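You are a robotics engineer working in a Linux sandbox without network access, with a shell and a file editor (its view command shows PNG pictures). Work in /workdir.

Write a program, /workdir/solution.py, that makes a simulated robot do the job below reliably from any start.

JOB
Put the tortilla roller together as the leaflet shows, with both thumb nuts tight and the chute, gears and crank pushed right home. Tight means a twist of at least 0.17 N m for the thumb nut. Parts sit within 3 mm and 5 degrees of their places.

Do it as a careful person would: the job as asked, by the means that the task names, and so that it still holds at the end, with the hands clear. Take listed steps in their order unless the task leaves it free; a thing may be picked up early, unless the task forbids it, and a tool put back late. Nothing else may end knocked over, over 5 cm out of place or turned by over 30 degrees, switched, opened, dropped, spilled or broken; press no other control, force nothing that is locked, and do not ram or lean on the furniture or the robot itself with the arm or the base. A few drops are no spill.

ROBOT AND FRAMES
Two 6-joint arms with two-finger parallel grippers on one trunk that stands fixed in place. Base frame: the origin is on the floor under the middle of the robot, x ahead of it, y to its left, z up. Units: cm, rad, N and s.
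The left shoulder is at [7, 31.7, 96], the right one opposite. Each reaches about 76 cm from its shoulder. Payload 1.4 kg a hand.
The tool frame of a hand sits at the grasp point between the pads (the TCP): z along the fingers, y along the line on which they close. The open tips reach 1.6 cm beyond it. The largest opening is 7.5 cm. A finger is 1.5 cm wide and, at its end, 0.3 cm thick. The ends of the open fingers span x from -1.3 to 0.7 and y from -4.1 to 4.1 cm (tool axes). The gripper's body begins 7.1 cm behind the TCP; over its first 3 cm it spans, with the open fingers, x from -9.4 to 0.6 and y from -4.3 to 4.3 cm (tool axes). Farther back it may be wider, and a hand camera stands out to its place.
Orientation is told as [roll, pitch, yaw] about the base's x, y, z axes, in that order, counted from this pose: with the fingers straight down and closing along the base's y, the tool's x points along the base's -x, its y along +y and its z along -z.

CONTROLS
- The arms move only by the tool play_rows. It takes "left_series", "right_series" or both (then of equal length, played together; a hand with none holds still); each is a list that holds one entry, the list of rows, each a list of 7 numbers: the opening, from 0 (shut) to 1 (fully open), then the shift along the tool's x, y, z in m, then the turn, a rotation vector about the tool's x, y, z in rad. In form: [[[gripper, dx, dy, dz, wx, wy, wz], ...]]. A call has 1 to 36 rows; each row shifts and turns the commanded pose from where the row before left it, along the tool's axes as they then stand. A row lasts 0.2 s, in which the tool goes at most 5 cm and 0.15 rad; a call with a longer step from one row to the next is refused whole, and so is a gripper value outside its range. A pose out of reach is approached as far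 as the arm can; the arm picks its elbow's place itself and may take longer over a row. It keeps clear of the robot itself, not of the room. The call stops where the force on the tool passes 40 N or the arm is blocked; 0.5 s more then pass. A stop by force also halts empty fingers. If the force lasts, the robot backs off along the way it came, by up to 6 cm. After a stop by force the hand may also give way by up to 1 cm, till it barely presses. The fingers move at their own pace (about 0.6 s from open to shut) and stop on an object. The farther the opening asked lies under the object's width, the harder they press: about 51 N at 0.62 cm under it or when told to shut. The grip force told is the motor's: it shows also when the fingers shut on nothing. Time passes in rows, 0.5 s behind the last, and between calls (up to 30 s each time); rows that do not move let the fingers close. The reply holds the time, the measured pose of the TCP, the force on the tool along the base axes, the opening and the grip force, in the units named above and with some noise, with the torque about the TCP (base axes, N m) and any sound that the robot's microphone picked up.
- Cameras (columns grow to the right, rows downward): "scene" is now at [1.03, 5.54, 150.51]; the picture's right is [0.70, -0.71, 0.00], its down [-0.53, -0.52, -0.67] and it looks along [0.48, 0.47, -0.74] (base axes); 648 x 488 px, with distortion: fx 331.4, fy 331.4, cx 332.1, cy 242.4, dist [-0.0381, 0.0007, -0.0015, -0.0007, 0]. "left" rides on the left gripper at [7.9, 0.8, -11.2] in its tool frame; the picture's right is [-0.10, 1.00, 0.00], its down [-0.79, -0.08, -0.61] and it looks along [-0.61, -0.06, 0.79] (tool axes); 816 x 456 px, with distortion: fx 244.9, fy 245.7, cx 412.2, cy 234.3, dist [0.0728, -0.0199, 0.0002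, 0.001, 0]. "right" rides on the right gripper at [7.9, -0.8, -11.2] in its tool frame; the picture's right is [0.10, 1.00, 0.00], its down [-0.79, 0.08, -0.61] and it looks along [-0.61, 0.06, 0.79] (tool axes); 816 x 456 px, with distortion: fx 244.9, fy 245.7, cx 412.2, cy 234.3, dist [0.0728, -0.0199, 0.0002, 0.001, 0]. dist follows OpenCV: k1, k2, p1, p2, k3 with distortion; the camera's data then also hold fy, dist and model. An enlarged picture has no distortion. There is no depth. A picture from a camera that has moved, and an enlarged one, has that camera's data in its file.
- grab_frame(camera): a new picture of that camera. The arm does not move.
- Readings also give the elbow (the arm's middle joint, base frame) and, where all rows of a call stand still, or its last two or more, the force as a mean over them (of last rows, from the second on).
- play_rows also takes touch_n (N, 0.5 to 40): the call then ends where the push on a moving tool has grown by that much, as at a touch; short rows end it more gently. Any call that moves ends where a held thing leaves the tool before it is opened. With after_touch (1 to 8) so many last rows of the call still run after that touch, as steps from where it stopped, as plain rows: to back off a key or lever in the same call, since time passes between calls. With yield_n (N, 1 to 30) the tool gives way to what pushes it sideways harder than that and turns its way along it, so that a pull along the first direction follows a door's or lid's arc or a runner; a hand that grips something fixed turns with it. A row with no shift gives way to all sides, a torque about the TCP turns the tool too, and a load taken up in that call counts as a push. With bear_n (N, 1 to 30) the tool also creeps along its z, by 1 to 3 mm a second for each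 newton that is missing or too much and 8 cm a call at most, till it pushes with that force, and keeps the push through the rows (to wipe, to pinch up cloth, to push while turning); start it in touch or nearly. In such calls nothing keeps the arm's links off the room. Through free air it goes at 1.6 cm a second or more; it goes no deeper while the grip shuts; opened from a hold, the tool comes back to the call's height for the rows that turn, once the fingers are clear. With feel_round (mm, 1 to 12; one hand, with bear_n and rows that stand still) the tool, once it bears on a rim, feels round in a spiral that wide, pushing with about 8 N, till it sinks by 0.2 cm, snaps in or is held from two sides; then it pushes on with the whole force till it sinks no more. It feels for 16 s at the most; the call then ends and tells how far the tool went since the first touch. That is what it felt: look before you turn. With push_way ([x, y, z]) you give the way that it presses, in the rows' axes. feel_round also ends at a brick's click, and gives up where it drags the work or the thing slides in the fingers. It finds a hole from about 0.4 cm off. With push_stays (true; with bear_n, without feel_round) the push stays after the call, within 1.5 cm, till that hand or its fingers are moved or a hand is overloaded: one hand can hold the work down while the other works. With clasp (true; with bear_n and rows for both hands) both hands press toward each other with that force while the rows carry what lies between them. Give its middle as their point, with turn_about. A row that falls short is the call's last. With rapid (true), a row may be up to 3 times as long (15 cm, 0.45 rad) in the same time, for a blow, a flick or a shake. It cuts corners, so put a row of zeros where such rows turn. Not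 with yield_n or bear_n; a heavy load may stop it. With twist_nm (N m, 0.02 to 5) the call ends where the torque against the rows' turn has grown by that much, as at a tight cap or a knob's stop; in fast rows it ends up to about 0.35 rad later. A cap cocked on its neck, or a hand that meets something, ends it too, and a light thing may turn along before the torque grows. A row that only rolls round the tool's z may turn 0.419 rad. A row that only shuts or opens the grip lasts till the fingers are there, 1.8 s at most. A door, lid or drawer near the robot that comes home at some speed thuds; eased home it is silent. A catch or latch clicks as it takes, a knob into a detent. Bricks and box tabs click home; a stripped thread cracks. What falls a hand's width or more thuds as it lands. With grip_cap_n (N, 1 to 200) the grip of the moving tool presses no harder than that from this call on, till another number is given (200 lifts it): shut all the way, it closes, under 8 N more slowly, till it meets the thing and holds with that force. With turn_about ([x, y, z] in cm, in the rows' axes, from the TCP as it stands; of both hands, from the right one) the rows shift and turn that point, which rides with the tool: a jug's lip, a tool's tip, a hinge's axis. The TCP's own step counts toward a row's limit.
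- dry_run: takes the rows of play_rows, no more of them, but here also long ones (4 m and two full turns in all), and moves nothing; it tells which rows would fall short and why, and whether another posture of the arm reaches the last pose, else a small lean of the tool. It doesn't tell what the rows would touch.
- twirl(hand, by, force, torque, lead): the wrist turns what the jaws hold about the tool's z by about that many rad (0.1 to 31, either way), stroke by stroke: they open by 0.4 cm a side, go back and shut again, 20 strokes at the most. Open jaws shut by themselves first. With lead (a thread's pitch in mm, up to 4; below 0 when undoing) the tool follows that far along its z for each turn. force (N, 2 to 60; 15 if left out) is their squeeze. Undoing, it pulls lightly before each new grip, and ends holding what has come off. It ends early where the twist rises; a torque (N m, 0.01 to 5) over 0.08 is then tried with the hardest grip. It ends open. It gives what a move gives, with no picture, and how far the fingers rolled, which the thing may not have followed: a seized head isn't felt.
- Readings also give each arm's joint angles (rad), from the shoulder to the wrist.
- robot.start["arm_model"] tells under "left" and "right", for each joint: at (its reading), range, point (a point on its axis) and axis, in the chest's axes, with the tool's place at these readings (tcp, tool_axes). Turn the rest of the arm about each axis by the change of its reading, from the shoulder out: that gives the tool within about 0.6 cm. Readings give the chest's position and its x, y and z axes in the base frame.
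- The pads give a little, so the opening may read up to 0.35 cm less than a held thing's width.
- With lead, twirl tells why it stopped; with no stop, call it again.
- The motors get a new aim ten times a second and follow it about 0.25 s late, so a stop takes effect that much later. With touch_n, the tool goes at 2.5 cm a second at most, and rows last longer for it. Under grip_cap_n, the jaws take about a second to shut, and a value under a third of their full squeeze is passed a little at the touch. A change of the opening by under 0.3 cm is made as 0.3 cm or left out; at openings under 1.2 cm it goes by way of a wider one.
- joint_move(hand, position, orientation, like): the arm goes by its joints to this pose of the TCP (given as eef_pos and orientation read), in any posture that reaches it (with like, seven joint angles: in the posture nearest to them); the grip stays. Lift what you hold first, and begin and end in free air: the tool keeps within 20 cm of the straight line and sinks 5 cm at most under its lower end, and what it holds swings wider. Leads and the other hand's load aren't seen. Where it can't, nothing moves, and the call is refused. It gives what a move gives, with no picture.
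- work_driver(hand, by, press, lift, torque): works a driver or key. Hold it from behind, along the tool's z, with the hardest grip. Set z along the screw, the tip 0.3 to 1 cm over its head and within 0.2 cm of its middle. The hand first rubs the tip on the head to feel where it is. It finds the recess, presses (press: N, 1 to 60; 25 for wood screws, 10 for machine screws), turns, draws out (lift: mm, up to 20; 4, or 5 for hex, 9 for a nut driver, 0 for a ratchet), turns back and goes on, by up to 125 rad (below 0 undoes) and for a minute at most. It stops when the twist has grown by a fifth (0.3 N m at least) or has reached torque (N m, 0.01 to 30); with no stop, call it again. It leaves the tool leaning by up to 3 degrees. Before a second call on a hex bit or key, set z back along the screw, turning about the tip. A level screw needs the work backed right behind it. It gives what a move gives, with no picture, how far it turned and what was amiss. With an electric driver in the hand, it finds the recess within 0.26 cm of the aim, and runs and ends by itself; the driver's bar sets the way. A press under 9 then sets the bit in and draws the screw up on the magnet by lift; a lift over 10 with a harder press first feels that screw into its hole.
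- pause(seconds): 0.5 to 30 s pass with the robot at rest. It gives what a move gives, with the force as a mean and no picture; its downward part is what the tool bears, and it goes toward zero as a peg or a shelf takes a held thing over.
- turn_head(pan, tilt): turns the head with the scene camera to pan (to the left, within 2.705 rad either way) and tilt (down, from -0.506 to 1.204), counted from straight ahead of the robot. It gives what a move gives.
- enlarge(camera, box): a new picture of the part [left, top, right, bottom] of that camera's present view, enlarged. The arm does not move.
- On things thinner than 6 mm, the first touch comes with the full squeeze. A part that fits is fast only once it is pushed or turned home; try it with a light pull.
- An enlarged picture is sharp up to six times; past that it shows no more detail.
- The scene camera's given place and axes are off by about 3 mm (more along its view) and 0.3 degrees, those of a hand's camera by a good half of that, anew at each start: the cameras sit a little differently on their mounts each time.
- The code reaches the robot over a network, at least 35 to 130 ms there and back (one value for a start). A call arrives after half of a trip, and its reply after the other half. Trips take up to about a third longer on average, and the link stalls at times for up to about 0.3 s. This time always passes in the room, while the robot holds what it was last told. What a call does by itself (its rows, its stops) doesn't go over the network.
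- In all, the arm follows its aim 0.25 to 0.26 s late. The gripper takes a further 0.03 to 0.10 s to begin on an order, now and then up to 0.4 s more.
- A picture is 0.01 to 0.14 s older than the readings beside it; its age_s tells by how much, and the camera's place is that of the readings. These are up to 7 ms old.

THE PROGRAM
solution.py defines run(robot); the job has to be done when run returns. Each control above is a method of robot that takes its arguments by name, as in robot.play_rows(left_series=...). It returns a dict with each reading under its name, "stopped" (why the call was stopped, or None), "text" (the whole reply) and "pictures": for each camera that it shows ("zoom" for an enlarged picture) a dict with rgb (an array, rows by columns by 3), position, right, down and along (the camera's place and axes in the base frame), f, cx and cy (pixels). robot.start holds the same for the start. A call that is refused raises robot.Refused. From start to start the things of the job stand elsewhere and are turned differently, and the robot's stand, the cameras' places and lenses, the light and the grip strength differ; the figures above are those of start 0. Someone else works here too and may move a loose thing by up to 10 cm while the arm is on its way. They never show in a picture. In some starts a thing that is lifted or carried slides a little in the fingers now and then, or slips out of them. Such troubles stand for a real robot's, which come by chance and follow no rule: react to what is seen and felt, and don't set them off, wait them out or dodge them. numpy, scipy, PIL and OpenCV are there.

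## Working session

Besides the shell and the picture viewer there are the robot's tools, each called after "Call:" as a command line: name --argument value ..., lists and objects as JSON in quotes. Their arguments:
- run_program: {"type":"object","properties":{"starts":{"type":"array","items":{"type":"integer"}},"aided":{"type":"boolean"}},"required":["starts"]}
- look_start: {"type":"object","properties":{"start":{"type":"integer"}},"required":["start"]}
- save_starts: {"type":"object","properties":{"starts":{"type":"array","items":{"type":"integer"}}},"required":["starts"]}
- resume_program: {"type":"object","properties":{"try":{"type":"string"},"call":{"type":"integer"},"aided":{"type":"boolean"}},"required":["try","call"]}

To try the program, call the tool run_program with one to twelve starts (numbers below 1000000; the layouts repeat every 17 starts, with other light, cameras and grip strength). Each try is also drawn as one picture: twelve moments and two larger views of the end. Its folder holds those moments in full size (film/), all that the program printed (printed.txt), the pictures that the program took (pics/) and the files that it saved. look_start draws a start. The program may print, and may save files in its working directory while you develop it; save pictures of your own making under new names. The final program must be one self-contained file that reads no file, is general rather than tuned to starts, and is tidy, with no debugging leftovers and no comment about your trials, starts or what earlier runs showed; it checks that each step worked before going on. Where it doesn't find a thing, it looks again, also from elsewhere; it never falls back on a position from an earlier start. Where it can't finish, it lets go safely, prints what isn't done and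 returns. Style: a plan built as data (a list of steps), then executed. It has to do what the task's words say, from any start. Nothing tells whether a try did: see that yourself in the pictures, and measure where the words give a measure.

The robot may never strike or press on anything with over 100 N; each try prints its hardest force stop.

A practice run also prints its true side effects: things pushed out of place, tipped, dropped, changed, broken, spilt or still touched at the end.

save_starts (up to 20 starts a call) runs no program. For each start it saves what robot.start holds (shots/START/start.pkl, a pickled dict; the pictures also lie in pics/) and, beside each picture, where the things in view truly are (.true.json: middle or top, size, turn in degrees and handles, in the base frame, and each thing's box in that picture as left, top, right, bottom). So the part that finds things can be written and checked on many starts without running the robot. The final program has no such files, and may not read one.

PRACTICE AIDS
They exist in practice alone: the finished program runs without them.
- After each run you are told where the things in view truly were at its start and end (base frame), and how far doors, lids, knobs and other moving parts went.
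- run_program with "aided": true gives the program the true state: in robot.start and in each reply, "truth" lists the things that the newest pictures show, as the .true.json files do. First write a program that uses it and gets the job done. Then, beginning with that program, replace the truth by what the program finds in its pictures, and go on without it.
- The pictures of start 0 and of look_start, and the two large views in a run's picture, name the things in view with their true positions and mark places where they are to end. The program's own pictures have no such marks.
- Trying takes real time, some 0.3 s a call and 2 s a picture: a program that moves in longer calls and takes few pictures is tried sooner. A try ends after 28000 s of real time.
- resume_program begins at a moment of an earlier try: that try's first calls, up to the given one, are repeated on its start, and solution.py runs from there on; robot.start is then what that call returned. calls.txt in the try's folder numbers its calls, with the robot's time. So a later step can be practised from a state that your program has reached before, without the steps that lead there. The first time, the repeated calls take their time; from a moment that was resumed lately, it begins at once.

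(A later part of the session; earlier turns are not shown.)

```bash
cd /workdir; cat src/i_hands.py src/z_main.py
```

```text
# ---------------------------------------------------------------- handling parts

FRAME_BOX = corners((-9, -8, 3), (9, 8, 14))
FIT_FLOOR = np.diag(np.array([0.012] * 3 + [0.0006] * 3) ** 2)
OFFERS = list(zip(np.vstack([np.zeros((2, 2)), circle(0.13, 5), circle(0.24, 5, start=0.6)]), itertools.cycle((0, 0, 0.08, -0.08))))


def travel(room, arm, end, pace=3.5):
    """Takes the arm round everything to these joint angles, with the part that it holds."""
    carry = room.carry if room.carry and room.carry.arm is arm else None
    load = carry and moved(carry.held, carry.part.kind.skin)
    way = route(arm, arm.angles, end, max(arm.opening, arm.asked), room.obstacles(arm, [carry and carry.part]), load)
    if way is None:
        raise Trouble(f'the {arm.name} arm finds no free way')
    stopped = arm.follow(way, pace)
    if stopped:
        raise Trouble(f'the {arm.name} arm was stopped: {stopped}')


def park(room, but=None):
    for arm in room.arms:
        if arm is not but and norm(arm.angles - arm.home) > 0.1:
            travel(room, arm, arm.home)


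def go_to(room, arm, tool):
    park(room, arm)
    travel(room, arm, angles_for(arm.side, tool))


def sight(room, arm, points=None, without=(), more=()):
    """Looks at the frame, and so learns where the hand truly is. Returns the view, or None if the frame isn't made out."""
    view = arm.look(moved(room.frame, FRAME_BOX) if points is None else points)
    view.blocked_by += room.sights(without) + list(more)
    pivot = moved(room.frame, (0, 0, 8))
    fit = Fit(FRAME, room.frame, [view], 1.5 * arm.doubt(pivot), pivot=pivot, most=1200)
    if fit.match < 0.5 or fit.count < 120:
        return None
    arm.learn(room.frame @ inverse(fit.pose) @ arm.pose, fit.spread + FIT_FLOOR, pivot)
    view.pose, view.blocked_by = arm.pose @ arm.mount, [(hand_shape(arm.opening), arm.pose)]
    return view


def close_up(room, arm, points, without):
    view = arm.look(points)
    view.blocked_by += room.sights([room.board, *without]) + [(FRAME, room.frame)]
    return view


def tools_at(point, azimuths, leans, rolls, contact):
    """Tool poses that put the contact (tool axes) on the point, leaning from straight down toward each azimuth."""
    turns = np.array([(azimuth, -lean, roll) for azimuth in azimuths for lean in leans for roll in rolls])
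    tools = np.tile(np.eye(4), (len(turns), 1, 1))
    tools[:, :3, :3] = Rotation.from_euler('ZYZ', turns).as_matrix() @ DOWNWARD
    tools[:, :3, 3] = point - tools[:, :3, :3] @ contact
    return tools


def effort(arm, angles):
    return np.linalg.norm((angles - arm.angles) * JOINT_LEVERS, axis=1) / 60 + 0.1 / arm.slack(angles)


def calibrate(room, arm):
    """Shows the frame to the hand's camera in a few unlike postures; tells whether it was made out in enough of them."""
    arm.check_mount()
    tried, seen = [], 0
    for _ in range(8):
        options = viewpoints(room, arm, moved(room.frame, (0, 0, 7)), (28, 34) if seen else (32, 40), 4 if seen else 6)[0]
        if not len(options) or seen == 4:
            break
        price = effort(arm, options)
        for angles in tried:
            price += 4 * np.exp(-np.linalg.norm((options - angles) * [2, 2, 2, 1.5, 1.5, 0.8], axis=1))
        travel(room, arm, options[np.argmin(price)])
        tried.append(arm.angles)
        seen += sight(room, arm) is not None
    return seen >= 3


def calibrate_arms(room):
    for arm in room.arms:
        park(room, arm)
        if arm not in room.hands and calibrate(room, arm):
            room.hands.append(arm)
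    if not room.hands:
        raise Trouble('neither hand makes out the frame')


def look_from(room, target, price_of, distances=(18, 22), arms=None):
    """Takes a hand's camera to where it sees the target freely, from a direction with a low price. Returns the arm."""
    obstacles, offers = room.obstacles(None), []
    for arm in arms or room.hands:
        angles, eyes = viewpoints(room, arm, target, distances, 2.5)
        if len(angles):
            ways = (eyes - target) / np.linalg.norm(eyes - target, axis=1, keepdims=True)
            gaps = obstacles.distance(target + ways[:, None] * np.arange(3, 16.0)[:, None], 1.0).min(1)
            prices = effort(arm, angles) + price_of(ways) + 5 * (1 - np.maximum(gaps, 0))
            offers.append((prices.min(), arm, angles[prices.argmin()]))
    if not offers:
        raise Trouble('no hand can look there')
    _, arm, angles = min(offers, key=lambda offer: offer[0])
    park(room, arm)
    arm.asked = WIDEST
    travel(room, arm, angles)
    return arm


def best_of(fits):
    return max(fits, key=lambda fit: fit.match)


def phases(kind):
    """The turns from which to fit a part with teeth or ridges."""
    pitch = {GEAR: TOOTH, NUT: RIDGE}.get(kind)
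    return [turn(kind.axle, share * pitch) for share in (0, -1 / 3, 1 / 3)] if pitch else [np.eye(4)]


def fit_lying(kind, pose, view, shifts, yaw, most=700):
    """Fits a part that lies on a level surface. A gear is fitted by its patch of colour first, then by its teeth."""
    def doubt(shifts, yaw):
        free = leeway(pose, shifts, (0.005, 0.005, yaw))
        return free if kind.axle is None else np.column_stack([free, np.append(np.zeros(3), pose[:3, :3] @ kind.axle * 0.05)])

    if kind is GEAR and shifts[0] > 0.2:
        patches = view.stencil('gold', 0.7 * view.focal[0] / moved(inverse(view.pose), pose[:3, 3])[2])
        pose = Fit(GEAR_BLANK, pose, [patches], leeway(pose, shifts, (0.005, 0.005, yaw)), most=280).pose
        shifts, yaw = np.minimum(shifts, 0.15), min(yaw, 0.05)
    return best_of(Fit(kind.shape, pose @ phase, [view], doubt(shifts, yaw), most=most) for phase in phases(kind))


def end_match(kind, pose, view):
    """How well the two tips of a roller show where they would be with it lying this way round."""
    lengthwise, scores = unit(np.subtract(*view.project(moved(pose, (X, -X))))), []
    for spin in np.arange(12) * np.pi / 24:
        outline = Outline(kind.shape, pose @ turn(X, spin), view, 2500)
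        x = outline.points[:, 0]
        tips = ((x < kind.shape.low[0] + 0.15) | (x > kind.shape.high[0] - 0.15)) & (np.abs(outline.across @ lengthwise) > 0.6)
        scores.append(outline.support()[tips].sum() / (tips.sum() + 3) if tips.any() else 0)
    return np.mean(np.sort(scores)[-4:])


def right_way_round(kind, pose, view, margin=0.0):
    other = turn(Z, np.pi, pose[:3, 3]) @ pose
    return other if end_match(kind, other, view) > end_match(kind, pose, view) + margin else pose


def refit(room, arm, part, shifts=(0.5, 0.5, 0.35), yaw=0.06):
    """Looks at a lying part from the hand and corrects its pose. Returns the view."""
    view = close_up(room, arm, part.corners(1.0 + shifts[0]), [part])
    fit = fit_lying(part.kind, part.pose, view, shifts, yaw)
    if fit.match < 0.65 or fit.weakest < 0.45:
        wider = fit_lying(part.kind, part.pose, view, (1.2, 1.2, 0.3), 0.15)
        fit = wider if wider.match > fit.match + 0.05 else fit
    if fit.match < 0.5 or fit.weakest < 0.3 or fit.count < 60:
        part.missed_at.append(part.centre)
        raise Trouble(f'the {part.kind.name} is not where it was')
    part.pose = fit.pose
    return view


class Carry:
    """A part in a hand; `held` is its pose in the tool's axes, `lay` where it was picked up."""

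    def __init__(self, room, part, hold):
        self.room, self.part, self.arm, self.width, self.firm = room, part, hold.arm, hold.width, hold.firm
        self.lay, self.match = part.pose @ hold.same, 0.7
        self.held = inverse(hold.grip)

    @property
    def pose(self):
        return self.arm.pose @ self.held

    def tool_for(self, pose):
        return pose @ inverse(self.held)

    def gripping(self):
        return self.width < 0.5 or self.width - 0.6 < self.arm.opening < self.width + 0.5

    def block(self, view):
        view.blocked_by = view.blocked_by[:1] + self.room.sights([self.part, self.room.board]) + [(FRAME, self.room.frame)]
        return view

    def inspect(self):
        """Looks closely at how the part lies in the hand."""
        kind, tool, best = self.part.kind, self.arm.pose, None
        if not self.gripping():
            raise Trouble(f'the {kind.name} is not between the fingers')
        self.part.pose = self.pose
        view, askew = self.block(self.arm.look(self.part.corners(1.0))), 0.015 if self.firm else 0.1
        for scale in (1, 3, 8):
            doubt = leeway(tool, np.array([0.15, 0.04, 0.15]) * scale, np.array([askew, 0.04, askew]) * scale, tool)
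            fit = Fit(kind.shape, self.pose, [view], doubt, pivot=moved(tool, (0, 0, 1)))
            if best is None or fit.match + fit.weakest > best.match + best.weakest + 0.08:
                best = fit
            if best.match > self.match - 0.07 and best.weakest > 0.45:
                break
        if best.match < 0.45 or best.weakest < 0.25 or best.count < 40:
            raise Trouble(f'the {kind.name} has slipped')
        self.held, self.part.pose, self.match = inverse(tool) @ best.pose, best.pose, best.match

    def has_slid(self, view):
        """Whether a wider view shows the part elsewhere in the hand than it was."""
        tool = self.arm.pose
        doubt = np.hstack([leeway(tool, (0.1, 0.1, 0.01), 0, view.pose)[:, :3], leeway(tool, 0, (0.01, 0.03, 0.01), tool)[:, 3:]])
        fit = Fit(self.part.kind.shape, self.pose, [self.block(view)], doubt)
        change = doubt @ fit.state
        return fit.match < self.match - 0.1 or norm(change[:3]) > 0.06 or norm(change[3:]) * self.part.kind.size > 0.15

    def bring(self, pose):
        travel(self.room, self.arm, angles_for(self.arm.side, self.tool_for(pose)), 2.5)

    def watch(self):
        """Looks at the part with the scene camera, and so learns where the hand is."""
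        view = self.room.scene(self.part.corners(1.0), [self.part])
        view.blocked_by.append((FRAME, self.room.frame))
        pivot = self.part.centre
        fit = Fit(self.part.kind.shape, self.pose, [view], 2 * self.arm.doubt(pivot), pivot=pivot)
        if fit.match < 0.55 or fit.count < 120:
            return False
        self.arm.learn(self.tool_for(fit.pose), fit.spread + 9 * FIT_FLOOR, pivot)
        return True

    def measure(self):
        """Finds the part's pose from what the cameras see of it and of the frame."""
        self.part.pose = self.pose
        points = np.vstack([self.part.corners(0.5), moved(self.room.frame, FRAME_BOX)])
        view = sight(self.room, self.arm, points, [self.part], [(self.part.kind.shape, self.pose)])
        if view is None or not self.gripping() or self.has_slid(view):
            self.inspect()
        known = (self.part.kind.size > 12 and self.watch()) or view is not None
        self.part.pose = self.pose
        return known

    def align(self, pose, within):
        for _ in range(3):
            known = self.measure()
            miss = gap(self.pose, pose)
            if known and norm(miss[:3]) < within and norm(miss[3:]) * max(self.part.kind.size, 6) < 3 * within:
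                return
            self.arm.glide(self.tool_for(pose))

    def offer(self, near, inside):
        """Offers the part to its opening, each time a little elsewhere, till it has gone in. Tells whether it has."""
        way = unit((inside - near)[:3, 3])
        across = np.linalg.svd(way[None])[2][1:]
        for offset, twist in OFFERS:
            aside = nudge(np.append(offset @ across, way * twist * (self.part.kind in (GEAR, CRANK))), near[:3, 3])
            self.arm.play([self.tool_for(shift(*-way * back) @ aside @ near) for back in (0.5, 0.5, 0.25, 0.05)])
            self.measure()
            self.arm.play([self.tool_for(aside @ between(near, inside, share)) for share in (0, 0.05, 0.15, 0.3, 0.5, 0.75, 1)])
            self.measure()
            miss = gap(inside, self.pose)
            if miss[:3] @ way > -0.33 and norm(across @ miss[:3]) < 0.3 and norm(across @ miss[3:]) < 0.12:
                return True
            self.arm.glide(shift(*-way * (0.4 + norm((inside - near)[:3, 3]))) @ self.arm.pose)
        return False

    def lead(self, pose, touch=10):
        """Takes the part slowly to the pose, unless it meets something."""
        self.arm.glide(self.tool_for(pose), 0.4, touch_n=touch)

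    def short_of(self, pose, way):
        return float((pose[:3, 3] - self.pose[:3, 3]) @ way)

    def let_go(self):
        self.part.pose, self.room.carry = self.pose, None
        self.arm.grip(self.width + LET_GO)
        self.arm.glide(self.arm.pose @ shift(z=-3), 0.6)


def hover(room, planner):
    """Takes a hand over the lying part and makes sure of its place. Returns the hold to take."""
    part = planner.part
    for _ in range(3):
        hold, believed = planner.hold(room.hands), part.pose
        if hold is None:
            break
        arm, tool = hold.arm, believed @ hold.same @ hold.grip @ shift(z=-HOVER)
        wide = min(hold.width + 3, WIDEST)
        arm.asked = wide if clearance(arm, angles_for(arm.side, tool), wide, room.obstacles(None)) > 0.7 else hold.width + REACH_IN
        go_to(room, arm, tool)
        if norm(part.centre - room.frame[:3, 3]) < 22:
            sight(room, arm)
        view = refit(room, arm, part)
        if part.kind in (PLAIN, FORMING):
            part.pose = right_way_round(part.kind, part.pose, view, 0.1)
        hold = planner.hold([arm], arm.pose)
        if hold is not None and norm(gap(tool, part.pose @ hold.same @ hold.grip @ shift(z=-HOVER)) * [1, 1, 1, 5, 5, 5]) < 2.5:
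            return hold
    raise Trouble(f'no hand can take the {part.kind.name}')


def pick(room, planner):
    part, hold = planner.part, hover(room, planner)
    arm, grip = hold.arm, hold.same @ hold.grip
    arm.asked = hold.width + REACH_IN
    arm.glide(part.pose @ grip @ shift(z=-2))
    refit(room, arm, part, (0.15, 0.15, 0.15), 0.02)
    tool = part.pose @ grip
    part.poor_holds.append(tool)
    if arm.play([tool @ shift(z=z) for z in (-1.8, -1.6, -1.2, -0.7, -0.25, 0)]) or arm.home_in(tool, 0.12, 1):
        arm.glide(tool @ shift(z=-HOVER))
        raise Trouble(f'the hand met something on its way to the {part.kind.name}')
    arm.grip(0)
    room.carry = Carry(room, part, hold)
    arm.glide(shift(z=1.5 if hold.firm else 0.4) @ arm.pose, 0.5)
    room.carry.inspect()
    part.missed_at, part.poor_holds = [], part.poor_holds[:-1]


def put_down(carry, entry):
    if carry.firm:
        carry.bring(entry.poses[0])
        carry.inspect()
    for pose in entry.poses[1:]:
        carry.arm.glide(carry.tool_for(pose), 0.6)
    carry.let_go()
    carry.part.pose = shift(z=TABLE - moved(entry.poses[-1], carry.part.kind.skin)[:, 2].min()) @ entry.poses[-1]


# ---------------------------------------------------------------- the plan
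# A slot gives a part's place in the machine's axes, the way out of it, how far out the part may sit once it is
# let go, the ways in, how to seat the part, and the roller whose square end it goes on.

Slot = collections.namedtuple('Slot', 'name kind place out loose entries seat shaft', defaults=[None])
Step = collections.namedtuple('Step', 'title action slot', defaults=[None])

BASE = Slot('base', CHUTE, (0, -1.1, BASE_TOP), -Y, 6.6, chute_entries, seat_chute)
REAR = Slot('rear', PLAIN, (0, AXLE_Y, AXLE_HEIGHT), Z, 0.4, roller_entries, seat_roller)
FRONT = Slot('front', FORMING, (0, -AXLE_Y, AXLE_HEIGHT), Z, 0.4, roller_entries, seat_roller)
LEFT_WALL = Slot('left wall', BAR, (-STUD_X, 0, 10.2), Z, 0.4, bar_entries, seat_firmly)
RIGHT_WALL = Slot('right wall', BAR, (STUD_X, 0, 10.2), Z, 0.4, bar_entries, seat_firmly)
LEFT_STUD = Slot('left stud', NUT, (-STUD_X, 0, 12.2), Z, 1.1, nut_entries, seat_nut)
RIGHT_STUD = Slot('right stud', NUT, (STUD_X, 0, 12.2), Z, 1.1, nut_entries, seat_nut)
REAR_SQUARE = Slot('rear square', GEAR, (-9.45, AXLE_Y, AXLE_HEIGHT), -X, 1.7, gear_entries, seat_firmly, REAR)
FRONT_SQUARE = Slot('front square', GEAR, (-9.45, -AXLE_Y, AXLE_HEIGHT), -X, 1.7, gear_entries, seat_firmly, FRONT)
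RIGHT_SQUARE = Slot('right square', CRANK, (8.62, -AXLE_Y, AXLE_HEIGHT), X, 1.9, crank_entries, seat_firmly, FRONT)
RODS = Slot('rods', HOPPER, (0, 0, 9.2), Z, 0.3, hopper_entries, seat_firmly)

PLAN = [
    Step('find the frame', locate_frame),
    Step('find the parts', survey),
    Step('learn where the hands truly are', calibrate_arms),
    Step('set the chute on the base', put_in, BASE),
    Step('push the chute home', push_home, BASE),
    Step('lay the plain roller in the rear slots', put_in, REAR),
    Step('lay the forming roller in the front slots', put_in, FRONT),
    Step('put a bearing bar on the left wall', put_in, LEFT_WALL),
    Step('put a bearing bar on the right wall', put_in, RIGHT_WALL),
    Step('start a thumb nut on the left stud', put_in, LEFT_STUD),
    Step('tighten the left thumb nut', tighten, LEFT_STUD),
    Step('start a thumb nut on the right stud', put_in, RIGHT_STUD),
    Step('tighten the right thumb nut', tighten, RIGHT_STUD),
    Step('put a gear on the plain roller', put_in, REAR_SQUARE),
    Step('push the rear gear home', push_home, REAR_SQUARE),
    Step('put a gear on the forming roller', put_in, FRONT_SQUARE),
    Step('push the front gear home', push_home, FRONT_SQUARE),
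    Step('put the crank on the forming roller', put_in, RIGHT_SQUARE),
    Step('push the crank home', push_home, RIGHT_SQUARE),
    Step('set the hopper on the rods', put_in, RODS),
]
MOST_SETBACKS = 4


def free_the_hands(room):
    """Sets down whatever is still held, and parks the arms."""
    carry = room.carry
    if carry is not None:
        try:
            carry.inspect()
            entry = Planner(room, carry.part, []).entry(carry, rest_first=True)
            if entry is not None:
                put_down(carry, entry)
        except Trouble:
            carry.part.tumbled = True
        if room.carry is not None:
            carry.let_go()
    park(room)


def is_done(room, step):
    return step.title in room.done and (step.slot is None or room.part_in(step.slot) is not None)


def attempt(room, step, after_setback):
    if after_setback and room.hands:
        free_the_hands(room)
        survey(room)
    if step.slot is None:
        step.action(room)
    else:
        room.done -= {other.title for other in PLAN[PLAN.index(step):] if other.slot is step.slot}
        step.action(room, step.slot)
    room.done.add(step.title)


def work(room, refused):
    setbacks, failed = collections.Counter(), False
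    while step := next((step for step in PLAN if not is_done(room, step)), None):
        try:
            attempt(room, step, failed)
            failed = False
        except (Trouble, refused) as trouble:
            print(f'Setback at "{step.title}": {trouble}.')
            setbacks[step.title] += 1
            failed = True
            if setbacks[step.title] > MOST_SETBACKS:
                return


def run(robot):
    room = Room(Link(robot))
    work(room, robot.Refused)
    try:
        free_the_hands(room)
    except (Trouble, robot.Refused) as trouble:
        print(f'The hands are not clear: {trouble}.')
    undone = [step.title for step in PLAN if not is_done(room, step)]
    print('Not done: ' + '; '.join(undone) + '.' if undone else 'The tortilla roller is put together.')
```

```bash
cd /workdir; cat src/k_steps.py
```

```text
# ---------------------------------------------------------------- the ways in: poses to pass, and how to seat the part

def chute_entries(goal):
    return [Entry([goal @ shift(0, y, z) for y, z in ((-13.8, 1.7), (-8.9, 1.7), (-5.4, 1.3), (-5.4, 0))])]


def roller_entries(goal):
    return [Entry([shift(z=z) @ goal for z in (4.35, *np.linspace(2.65, drop, 5))], 1.5 * drop) for drop in np.arange(6) * 0.3]


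def bar_entries(goal):
    return [Entry([shift(z=z) @ goal for z in (3.5, 2.5, 1.6, 0)])]


def nut_entries(goal):
    return [Entry([shift(z=z) @ goal for z in (2.5, 1.5, 0.65)])]


def gear_entries(goal):
    return [Entry([goal @ shift(-out) for out in (3.4, 2.3, 1.4, short)], cost) for short, cost in ((0, 0), (0.45, 1.5), (0.85, 2.5), (1.1, 4))]


def crank_entries(goal):
    return [Entry([goal @ M @ shift(out) for out in (3.8, 2.6, 1.7, short)], short + 1 - (goal @ M)[2, 2])
            for short in (0, 0.5, 1.0) for M in spins(X, 4)]


def hopper_entries(goal):
    return [Entry([shift(z=z) @ goal for z in (4.5, 2.4, 1.5, 0)])]


def seat_chute(carry, poses, way):
    carry.lead(poses[1], 15)
    carry.align(poses[1], 0.15)
    for pose in poses[2:]:
        carry.lead(pose, 12)
    carry.measure()
    return carry.short_of(poses[-1], way) < 1 and carry.short_of(poses[-1], -Z) < 0.6


def seat_roller(carry, poses, way):
    carry.arm.home_in(carry.tool_for(poses[1]), 0.1, pace=0.5)
    for _ in range(2):
        carry.lead(poses[-1])
        carry.measure()
        ends = moved(carry.pose, (WALL_X * X, -WALL_X * X))[:, 2]
        if ends.max() < min(poses[-1][2, 3] + 0.6, TABLE + WALL_TOP + 0.1):
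            return True
    return False


def seat_firmly(carry, poses, way):
    """Offers the part to its opening and feeds it on along the way, with a wiggle where it catches."""
    if not carry.offer(poses[1], poses[2]):
        return False
    for wiggle in (0, 0.06, -0.06):
        end = shift(*way * 0.1) @ turn(way, wiggle, poses[-1][:3, 3]) @ poses[-1]
        carry.lead(end, 9)
        carry.measure()
        if carry.short_of(poses[-1], way) < 0.3:
            return True
    return False


def seat_nut(carry, poses, way):
    """Sets the nut on the tip of its stud and gives it a first turn, pressing lightly."""
    arm = carry.arm
    if not carry.offer(poses[1], poses[2]):
        return False
    start = [turn(Z, -0.1 * k, carry.pose[:3, 3]) @ shift(z=-0.03 * min(k, 4)) @ arm.pose for k in range(1, 9)]
    angles = angles_for(arm.side, np.array(start))
    free = (arm.slack(angles) > 0.03) & (clearance(arm, angles, arm.opening, carry.room.obstacles(arm, [carry.part])) > 0.05)
    if free[0]:
        arm.play(start[:np.cumprod(free).sum()])
    return True


# ---------------------------------------------------------------- the steps

def home_of(room, slot, pose=None):
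    """The slot's place, turned as the given pose is about the axis that the part may turn on."""
    home = room.frame @ shift(*slot.place)
    if pose is None:
        return home
    if slot.kind.axle is None and slot.shaft is None:
        return min(home @ slot.kind.alike, key=lambda M: norm(gap(M, pose)[3:]))
    axle = Z if slot.kind is NUT else X
    if (home[:3, :3] @ axle) @ (pose[:3, :3] @ axle) < 0 and slot.kind is GEAR:
        home = home @ turn(Z, np.pi)
    return home @ turn(axle, turn_of(inverse(home) @ pose) @ axle)


def gauge(room, slot):
    """How far from home the part in this slot sits, as the scene camera sees it with the arms parked."""
    part, out = room.part_in(slot), room.frame[:3, :3] @ slot.out
    home = home_of(room, slot, part.pose)
    park(room)
    view = register(room, 0.2, part.corners(1.0))
    if view is None:
        raise Trouble('the frame is not made out')
    view.blocked_by = room.sights([part]) + [(FRAME, room.frame)]

    def best(poses, spin):
        shifts = 0.05 + 0.15 * np.abs(slot.out) + 0.08 * X
        doubt = leeway(home, shifts, (spin, 0.006, 0.006), room.frame)
        return best_of(Fit(part.kind.shape, pose, [view], doubt, pivot=pose[:3, 3], most=500) for pose in poses)

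    turns = {CRANK: np.arange(-6, 7) * 0.2, GEAR: np.arange(-1, 2) * TOOTH / 3}.get(part.kind, [0])
    believed = shift(*out * ((part.pose - home)[:3, 3] @ out)) @ home
    spin = 0.08 if part.kind is CRANK else 0.03 if slot.shaft else 0.006
    home = home_of(room, slot, best([believed @ turn(X, angle) for angle in turns], spin).pose)
    fit = best([shift(*out * far) @ home for far in np.arange(0, slot.loose + 1, 0.45)], spin)
    far = float((fit.pose - home)[:3, 3] @ out)
    if fit.match < 0.45 or far > slot.loose:
        part.slot, part.tumbled = None, True
        raise Trouble(f'the {part.kind.name} is not in its place')
    part.pose = shift(*out * far * (far > 0.3)) @ home_of(room, slot, fit.pose)
    return far


def read_square(room, slot, attempt):
    """Looks closely at the square end of the roller that takes this slot's part. Returns how far it is turned."""
    axle, side = home_of(room, slot.shaft), np.sign(slot.place[0])
    wanted = room.frame[:3, :3] @ unit((side * (0.85, 0.5, 0.7)[attempt % 3], -0.35, (0.45, 0.75, 0.6)[attempt % 3]))
    target = moved(axle, side * 9.8 * X)
    arm = look_from(room, target, lambda ways: -5 * ways @ wanted)
    sight(room, arm)
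    view = close_up(room, arm, target + corners((-2, -2, -1), (2, 2, 1)), [room.part_in(slot.shaft)])
    stub = axle if side < 0 else axle @ shift(RIGHT_END - LEFT_END) @ turn(Z, np.pi)
    doubt = leeway(axle, (0.15, 0.06, 0.06), (0.12, 0.004, 0.004), axle)
    fit = best_of(Fit(STUB, stub @ turn(X, k * np.pi / 12), [view], doubt) for k in range(6))
    if fit.match < 0.5:
        raise Trouble('the end of the roller is not made out')
    across = fit.pose[:3, 1] @ axle[:3, :3]
    return np.arctan2(across[2], across[1])


def read_hole(room, part):
    """Looks at the gear's face and finds how its square hole is turned."""
    for steep in (0.75, 0.55, 0.9):
        arm = look_from(room, part.centre, lambda ways: 5 * np.abs(np.abs(ways @ part.pose[:3, 0]) - steep))
        view = refit(room, arm, part)
        poses, scores = part.pose @ np.array(spins(X, 28)[:7]), []
        for pose in poses:
            outline = Outline(GEAR.shape, pose, view, 4000)
            hole = np.linalg.norm(outline.points[:, 1:], axis=1) < 0.8
            scores.append(outline.support()[hole].sum() / (hole.sum() + 3))
        if max(scores) > max(0.35, 1.15 * sorted(scores)[-2]):
            part.pose = poses[np.argmax(scores)]
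            return
    raise Trouble('the hole of the gear is not made out')


def choose_part(room, slot):
    """The loose part of the slot's kind that is easiest to take."""
    def price(part):
        grip = min(pick_costs(room, arm, part, part.pose).min() for arm in room.hands)
        return min(grip, 20) + 0.05 * norm(part.centre - home_of(room, slot)[:3, 3])

    parts = [part for part in room.parts if part.kind is slot.kind and part.slot is None and part.pose is not None]
    if not parts:
        raise Trouble(f'no {slot.kind.name} is to be seen')
    return min(parts, key=price)


def put_in(room, slot):
    """Fetches a part and seats it in the slot, setting it down on the way where it needs another grip."""
    part, way, misses = choose_part(room, slot), -room.frame[:3, :3] @ slot.out, 0
    for _ in range(8):
        if room.carry is None:
            goal = home_of(room, slot) @ turn(X, read_square(room, slot, misses) if slot.shaft else 0)
            if part.kind is GEAR:
                read_hole(room, part)
            planner, misses_here = Planner(room, part, slot.entries(goal)), 0
            pick(room, planner)
        carry = room.carry
        entry = planner.entry(carry, rest_first=misses_here == 2)
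        if entry is None:
            raise Trouble(f'the {part.kind.name} cannot be brought in with this grip')
        if not entry.final:
            put_down(carry, entry)
            continue
        carry.bring(entry.poses[0])
        carry.align(entry.poses[0], 0.25)
        if slot.seat(carry, entry.poses, way):
            carry.let_go()
            part.slot = slot.name
            gauge(room, slot)
            return
        misses, misses_here = misses + 1, misses_here + 1
        for pose in entry.poses[1::-1]:
            carry.arm.glide(carry.tool_for(pose), 0.6)
    raise Trouble(f'the {part.kind.name} does not go in')


def reach_to_push(room, part, tools, opening, way, far):
    """Takes the fingertips just short of the part with the best of these tool poses. Returns the arm and that pose."""
    stages = np.stack([shift(*way * share) @ tools for share in (-2, -0.7, far / 2, far)], 1)
    around = room.obstacles(None, [other for other in room.parts if other is part or other.kind in (PLAIN, FORMING)])
    offers = []
    for arm in room.hands:
        angles, prices = strain(arm, stages)
        gaps = clearance(arm, angles[:, :2], opening, room.obstacles(None)), clearance(arm, angles[:, 2:], opening, around)
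        prices = prices + squeeze(gaps[0].min(1)) + squeeze(gaps[1].min(1))
        offers.append((prices.min(), arm, prices.argmin()))
    price, arm, best = min(offers, key=lambda offer: offer[0])
    if not np.isfinite(price):
        raise Trouble(f'no hand can push the {part.kind.name}')
    arm.asked = opening
    arm.grip(opening)
    go_to(room, arm, stages[best, 0])
    sight(room, arm)
    arm.home_in(stages[best, 1])
    return arm, tools[best]


def push_chute(room, part, way, far):
    """Pushes on the chute's slope with the shut fingertips, which slip on a little once it is home."""
    azimuths = heading(room.frame) + np.arange(60, 121, 15) * DEG
    tools = tools_at(moved(part.pose, (0, -5.5, 0.95)), azimuths, np.arange(35, 61, 5) * DEG, [0], np.array([0.6, 0, FINGER_END]))
    arm, tool = reach_to_push(room, part, tools, 0, way, far + 1.3)
    arm.glide(shift(*way * 0.5) @ tool, 0.4)
    arm.glide(shift(*way * (far + 1.3) - Z * (0.15 + 0.04 * far)) @ tool, 0.4, touch_n=15)
    arm.glide(shift(z=0.5) @ arm.pose @ shift(z=-3), 0.6)


def push_hub(room, part, way, far):
    """Pushes a gear or the crank along its shaft with a fingertip on either side of the hole."""
    face = part.pose[:3, 3] - way * (0.8 if part.kind is GEAR else 2.2)
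    downs = [rotation(way * tilt * DEG) @ -Z for tilt in range(-70, 71, 5)]
    tools = np.array([rigid(np.array([way, np.cross(z, way), z]).T, face) @ turn(Y, lean * DEG) @ shift(-0.6, 0, -1.45)
                      for z in downs for lean in (15, 25, 35, 45)])
    arm, tool = reach_to_push(room, part, tools, 1.4, way, far)
    arm.bear(way, 8, 12)
    arm.bear(way, 1, 4)
    arm.glide(shift(*-way * 2) @ arm.pose, 0.6)


def push_home(room, slot):
    part, way = room.part_in(slot), -room.frame[:3, :3] @ slot.out
    for _ in range(3):
        far = max((home_of(room, slot) - part.pose)[:3, 3] @ way, 0)
        (push_chute if part.kind is CHUTE else push_hub)(room, part, way, far)
        part.pose = shift(*way * far) @ part.pose
        if gauge(room, slot) < 0.17:
            return
    raise Trouble(f'the {part.kind.name} does not go home')


NUT_OPENING, TIGHT = 3.4, 0.42


def best_stroke(room, nut):
    """The arm and the tool poses for the longest clockwise stroke round the nut's axis."""
    point, obstacles, offers = moved(nut.pose, (0, 0, 1.25)), room.obstacles(None, [nut]), []
    for arm, lean, roll in itertools.product(room.hands, np.arange(0, 56, 5) * DEG, (0, np.pi)):
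        azimuths = np.arctan2(point[1] - 30 * arm.side, point[0] - 6) + np.arange(180, -180, -5) * DEG
        tools = tools_at(point, azimuths, [lean], [roll], np.array([-0.1, 0, 1.1]))
        angles = angles_for(arm.side, tools)
        free = arm.slack(angles) > 0.08
        if free.any():
            free[free] = clearance(arm, angles[free], NUT_OPENING, obstacles) > 0.15
            run_ = max(np.split(np.arange(len(free)), np.flatnonzero(~free)), key=len)[1:]
            offers.append((len(run_) - 6 * lean, arm, tools[run_]))
    worth, arm, tools = max(offers, key=lambda offer: offer[0], default=(0, None, None))
    if worth < 4:
        raise Trouble('no hand can turn the nut')
    return arm, tools


def nut_height(room, arm, nut, seat):
    sight(room, arm)
    view = close_up(room, arm, nut.corners(1.0), [nut])
    doubt = leeway(seat, (0.05, 0.05, 0.2), (0.01, 0.01, 0.06))
    fit = best_of(Fit(NUT.shape, nut.pose @ phase, [view], doubt) for phase in phases(NUT))
    if fit.match < 0.45:
        nut.slot, nut.tumbled = None, True
        raise Trouble('the nut is not on its stud')
    return np.clip(fit.pose[2, 3] - seat[2, 3], 0, 1)


def tighten(room, slot):
    """Runs the nut down stroke by stroke; where it resists, twists it on little by little and measures the torque."""
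    nut, seat = room.part_in(slot), home_of(room, slot)
    arm, tools = best_stroke(room, nut)
    first, sweep = shift(z=seat[2, 3] - nut.pose[2, 3]) @ tools[0], (len(tools) - 1) * 5 * DEG
    high, resists, tight = nut.pose[2, 3] - seat[2, 3], False, False

    def tool_at(angle):
        return turn(Z, -angle, seat[:3, 3]) @ shift(z=high) @ first

    def twist():
        return arm.told('wrist_torque')[2] + np.cross((arm.pose - seat)[:3, 3] / 100, arm.force)[2]

    def stroke(start, end, opening, pace, **options):
        angles = start + (end - start) * np.array([0, 0, *eased(int(abs(end - start) / pace) + 3)])
        return arm.play([tool_at(angle) for angle in angles], [opening] * len(angles), rapid=True, **options)

    arm.asked = NUT_OPENING
    go_to(room, arm, shift(z=2.5) @ tool_at(0))
    for count in range(int(12 * 2 * np.pi / sweep)):
        if count % 5 == 0:
            high = nut_height(room, arm, nut, seat)
        arm.home_in(tool_at(0), 0.3)
        before = arm.pose
        if resists:
            arm.grip(0)
            for _ in range(min(int(sweep / 0.06), 9)):
                arm.play([turn(Z, -0.06, seat[:3, 3]) @ arm.pose])
                if tight := twist() > TIGHT:
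                    break
            resists = twist() > TIGHT / 2
        else:
            resists = stroke(0, sweep, 0, 0.16 if high < 0.12 else 0.28, twist_nm=0.7 * TIGHT) or twist() > 0.7 * TIGHT
        if tight or abs(arm.opening - 2.25) > 0.4:
            break
        turned = np.clip(wrap(-turn_of(arm.pose @ inverse(before))[2] - sweep / 2) + sweep / 2, 0, sweep)
        high = max(high - 0.1 * turned / (2 * np.pi), 0)
        nut.pose = shift(z=high) @ seat
        stroke(turned, 0, NUT_OPENING, 0.33)
    arm.grip(NUT_OPENING)
    arm.glide(shift(z=2.5) @ arm.pose, 0.6)
    if gauge(room, slot) > 0.25 or not tight:
        raise Trouble('the nut is not tight')
```

```bash
cd /workdir; cat src/j_find.py
```

```text
# ---------------------------------------------------------------- finding things

TABLE_LOW, TABLE_HIGH = np.array([-46.0, -25.0]), np.array([47.0, 32.0])
TABLE_SPOTS = level(np.stack(np.meshgrid(*map(np.arange, TABLE_LOW, TABLE_HIGH, (3, 3))), -1).reshape(-1, 2), 1)
MAP_SCALE = 12
SEARCH_ORDER = [(LEAFLET,), (BOARD,), (CHUTE,), (HOPPER,), (PLAIN, FORMING), (CRANK,), (BAR,), (GEAR,), (NUT,)]
CONVINCING = {BOARD: 0.3, NUT: 0.68, GEAR: 0.5}
TABLE_RIM = [box((-60, -40, 0), (-46, 60, 0.01)), box((47, -40, 0), (48, 60, 0.01)), box((-60, -40, 0), (60, -24.6, 0.01))]
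PARKS = np.array([(swing, *folded, 0, 0) for swing in np.arange(-4, 5) * 0.3
                  for folded in ((-0.66, 2.0, 1.4), (-0.4, 1.95, 1.42), (-0.1, 1.7, 1.4), (0.24, 1.26, 1.14))])


def find_frame(view):
    """The frame's pose, tried at each of the largest green patches, or None."""
    green = cv2.dilate((view.paint('green') > 0.5).astype(np.uint8), np.ones((5, 5), np.uint8))
    _, _, patches, middles = cv2.connectedComponentsWithStats(green)
    fits = []
    for k in np.argsort(-patches[1:, 4])[:3] + 1:
        spot = view.on_plane(middles[k], TABLE + 5)
        for yaw in np.arctan2(spot[1], spot[0]) + np.arange(-150, -29, 10) * DEG:
            guess = shift(spot[0], spot[1], TABLE) @ turn(Z, yaw)
            fits.append(Fit(FRAME, guess, [view], leeway(guess, (4, 4, 0.1), (0.002, 0.002, 0.08)), most=250))
    best = max(fits, key=lambda fit: fit.match * min(fit.count, 200), default=None)
    return best.pose if best and best.match > 0.35 and best.count > 60 else None


def register(room, doubt=0.6, more=np.zeros((0, 3))):
    """Corrects the scene camera's pose by what it sees of the frame. Returns the view, or None."""
    view = room.scene(np.vstack([moved(room.frame, corners((-11, -10, 0), (11, 10, 14))), more]))
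    fit = Fit(FRAME, room.frame, [view], leeway(room.frame, doubt, np.array([0.01, 0.01, 0.035]) * doubt), most=1200)
    if fit.match < 0.55 or fit.count < 200:
        return None
    room.head.correct(room.frame @ inverse(fit.pose))
    view.pose = room.frame @ inverse(fit.pose) @ view.pose
    return view


def locate_frame(room):
    """Finds the frame in the scene camera's picture; if it doesn't show, folds the arms away and looks around."""
    head = room.head
    for bearing in (None, 0, 0.8, -0.8, 0.4, -0.4):
        if bearing is not None:
            for arm in room.arms:
                arm.home = PARKS[17]
            park(room)
            head.face(np.array([55 * np.cos(bearing), 55 * np.sin(bearing), TABLE]))
        head.lens.balls = room.arm_balls()
        room.frame = find_frame(head.lens)
        if room.frame is not None:
            room.frame[:3] = (shift(*room.frame[:2, 3], TABLE) @ turn(Z, heading(room.frame)))[:3]
            head.face(room.frame[:3, 3])
            clear_the_view(room, np.ones(len(TABLE_SPOTS), bool))
            if register(room):
                return
            room.frame = None
    raise Trouble('the frame is nowhere to be seen')


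def hidden_by(room, arm, angles, spots):
    eye = room.head.lens.pose[:3, 3]
    centres, radii = arm.silhouette(angles, arm.opening)
    return behind_balls(spots - eye, centres - eye, radii + 1.5)


def clear_the_view(room, unseen):
    """Parks each arm where it hides the least of the table's spots that haven't been seen."""
    spots = moved(room.frame, TABLE_SPOTS)
    weights = np.where(unseen, 1, 0.03) * np.where(TABLE_SPOTS[:, 1] < 20, 1, 0.2)
    for arm in room.arms:
        free = PARKS[clearance(arm, PARKS, WIDEST, room.obstacles(arm), far=5) > 4]
        prices = [weights[hidden_by(room, arm, angles, spots)].sum() + norm(angles - PARKS[17]) for angles in free]
        if len(free):
            arm.home = free[np.argmin(prices)]
            park(room, next(other for other in room.arms if other is not arm))
    return unseen & np.any([hidden_by(room, arm, arm.angles, spots) for arm in room.arms], axis=0)


def table_map(room):
    """Enlarged pictures of the table, joined into one that looks straight down with the machine's axes."""
    eye = room.head.lens.pose[:3, 3]
    low, high = TABLE_LOW - 4, TABLE_HIGH + (9, 4)
    size = ((high - low) * MAP_SCALE).astype(int)
    camera = rigid(room.frame[:3, :3] * [1, -1, -1], eye)
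    nadir = moved(inverse(room.frame), eye)
    lens = {'f': MAP_SCALE * nadir[2], 'cx': (nadir[0] - low[0]) * MAP_SCALE, 'cy': (high[1] - nadir[1]) * MAP_SCALE}
    columns, rows = np.meshgrid(np.arange(size[0]), np.arange(size[1]))
    points = moved(room.frame, np.stack([low[0] + columns / MAP_SCALE, high[1] - rows / MAP_SCALE, 0 * rows], -1))
    total, weight = 0, 1e-6
    xs, ys = np.linspace(low[0], high[0], 4), np.linspace(low[1], high[1], 3)
    for x0, x1 in zip(xs, xs[1:]):
        for y0, y1 in zip(ys, ys[1:]):
            tile = room.head.look(moved(room.frame, corners((x0 - 1, y0 - 1, 0), (x1 + 1, y1 + 1, 0))))
            pixels = tile.project(points).astype(np.float32)
            inside = np.clip(np.minimum(pixels, tile.size - 1 - pixels).min(-1, keepdims=True), 0, 30)
            total = total + inside * cv2.remap(tile.rgb, pixels, None, cv2.INTER_CUBIC)
            weight = weight + inside
    view = View({'rgb': np.uint8(total / weight), **lens}, camera)
    view.balls = room.arm_balls()
    return view


def footprint(view, solids):
    """The pixels that these solids cover."""
    mask = np.zeros(view.size[::-1], np.uint8)
    for solid in solids:
        cv2.fillConvexPoly(mask, cv2.convexHull(np.int32(np.round(view.project(skin([solid], 50 if not solid[2] else 2))))), 1)
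    return mask


def unexplained(room, view):
    """The pixels of the map that show neither the robot, nor the table's rim, nor a thing whose place is known."""
    known = [solid for part in room.parts if part.pose is not None and part.kind is not BOARD for solid in part.solids]
    arms = [rod(r, -r, r, at=shift(*c)) for c, r in zip(*view.balls) if r > 1.5]
    taken = footprint(view, known + arms + placed(FRAME_SOLIDS + TABLE_RIM, room.frame) + ROBOT_SOLIDS[:1])
    return 1 - cv2.dilate(taken, np.ones((5, 5), np.uint8))


def lying(kind, rests):
    """The unlike ways in which a thing can lie: each of its rests at close enough headings."""
    for rest in rests:
        same = 2 if kind.axle is not None else sum((rest @ M @ inverse(rest))[2, 2] > 0.99 for M in kind.alike)
        on_end = kind.axle is not None and abs(rest[2, :3] @ kind.axle) > 0.9
        half = 0.01 if on_end else 0.55 if kind is LEAFLET else np.pi / same
        for yaw in np.arange(-half, half, min(1.1 / min(kind.size, 16), 0.26)):
            yield turn(Z, yaw) @ rest


def candidates(room, view, kind, rests, free):
    """The places on the map where the kind's outline meets the most edges and encloses its colour, best first."""
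    shape, edges = (GEAR_BLANK, view.stencil('gold', 0.7 * MAP_SCALE)) if kind is GEAR else (kind.shape, view)
    step, cell = (2 if kind.size < 3 else 3 if kind.size < 10 else 4), 16
    span, border = cell * MAP_SCALE // step + 1, 60 * MAP_SCALE // step
    free, colour = (cv2.resize(np.float32(image), None, fx=1 / step, fy=1 / step, interpolation=cv2.INTER_AREA)
                    for image in (free, cv2.blur(view.paint(kind.colour), (7, 7))))
    maps = [np.pad(edges.edge_maps(step, paint)[:, 1:-1, 1:-1] * free, ((0, 0), (border,) * 2, (border,) * 2)) for paint in shape.paints]
    colour, found = np.pad(colour, border), []

    def windows(pixels):
        cells = np.floor((pixels + 0.5) / step).astype(int) + border - span // 2
        return [(slice(row, row + span), slice(column, column + span)) for column, row in cells]

    spots = [(x, 20) for x in (-8, 8)] if kind is LEAFLET else [(x, y) for x in range(-40, 41, cell) for y in range(-17, 16, cell)]
    for x, y in spots:
        for pose in lying(kind, rests):
            pose = room.frame @ shift(x, y) @ pose
            outline = Outline(shape, pose, view.unbounded(), 200)
            score = np.mean([maps[paint][way][window] for paint, way, window in zip(outline.painted, outline.ways, windows(outline.pixels))], 0)
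            score *= 0.2 + np.mean([colour[window] for window in windows(view.project(moved(pose, kind.core)))], 0)
            centre = moved(pose, kind.middle)
            for _ in range(2):
                row, column = np.unravel_index(score.argmax(), score.shape)
                there = view.on_plane(view.project(centre) + (np.array([column, row]) - span // 2) * step, centre[2])
                found.append((score[row, column], shift(*there - centre) @ pose))
                cv2.circle(score, (int(column), int(row)), 2 * MAP_SCALE // step, 0, -1)
    chosen = []
    for score, pose in sorted(found, key=lambda entry: -entry[0])[:200]:
        if sum(norm(moved(pose, kind.middle) - moved(other, kind.middle)) < 1.5 for _, other in chosen) < 3:
            chosen.append((score, pose))
    return chosen[:15]


def set_down(room, view, kind, pose):
    """The pose that looks the same in the view, with the thing resting on the board or on the table."""
    centre = moved(pose, kind.middle)
    height = centre[2] - moved(pose, kind.skin)[:, 2].min() + room.ground(centre)
    return shift(*view.on_plane(view.project(centre), height) - centre) @ pose


def sightings(room, view, kind, rests):
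    """Fits of the kind on the map with how well each convinces, best first."""
    free, found = unexplained(room, view), []
    view.blocked_by = room.sights([room.board]) + [(FRAME, room.frame)]
    for score, pose in candidates(room, view, kind, rests, free):
        pose = set_down(room, view, kind, pose)
        fit = fit_lying(kind, pose, view, (0.4, 0.4, 0.01), 0.06, 280)
        columns, rows = np.clip(view.project(moved(fit.pose, kind.core)).astype(int), 0, view.size - 1).T
        colour = np.average(cv2.blur(view.paint(kind.colour), (7, 7))[rows, columns], weights=free[rows, columns] + 0.01)
        found.append((fit.match * (0.5 + 0.5 * colour) * (min(score / 0.12, 1) * min(0.1 + 2 * free[rows, columns].mean(), 1)) ** 0.5, fit))
    return sorted(found, key=lambda entry: -entry[0])


def look_for(room, view, kinds, leniency):
    """Gives the missing parts of these kinds, which look alike on the map, the places that convince."""
    missing = [part for part in room.parts if part.kind in kinds and part.pose is None]
    if not missing:
        return
    kind, poses = kinds[0], []
    rests = kind.rests if kind in (CRANK, GEAR) or any(part.tumbled for part in missing) else kind.rests[:1]
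    missed = [spot for part in missing for spot in part.missed_at]
    found = [(score * 0.85 ** sum(norm(moved(fit.pose, kind.middle) - spot) < 1 for spot in missed), fit.pose)
             for score, fit in sightings(room, view, kind, rests)]
    for score, pose in sorted(found, key=lambda entry: -entry[0]):
        apart = all(norm(moved(pose, kind.middle) - moved(other, kind.middle)) > 2.1 for other in poses)
        if score > leniency * CONVINCING.get(kind, 0.57) and apart and len(poses) < len(missing):
            poses.append(pose)
    if kind is PLAIN:
        def shade(pose):
            return np.median(view.smooth.sum(2)[footprint(view, [rod(1.7, -6, 6, at=pose @ ALONG_X)]) > 0])

        poses.sort(key=shade, reverse=True)
        if len(poses) == 1 and shade(poses[0]) < 1.07 * np.median(view.smooth.sum(2)):
            missing.reverse()
        poses = [right_way_round(part.kind, pose, view) for part, pose in zip(missing, poses)]
    for part, pose in zip(missing, poses):
        part.pose = pose


def survey(room):
    """Finds all loose things; where one doesn't show, looks again with the arms parked elsewhere."""
    unseen = np.ones(len(TABLE_SPOTS), bool)
    loose = [part for part in room.parts if part.slot is None]
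    for attempt, leniency in enumerate((1, 1, 0.85)):
        unseen = clear_the_view(room, unseen)
        if attempt == 0:
            for part in loose:
                part.pose = None
        register(room)
        view = table_map(room)
        for kinds in SEARCH_ORDER:
            look_for(room, view, kinds, leniency)
        for part in loose[2:]:
            part.pose = None if part.pose is None else set_down(room, view, part.kind, part.pose)
        if all(part.pose is not None for part in loose):
            return
```

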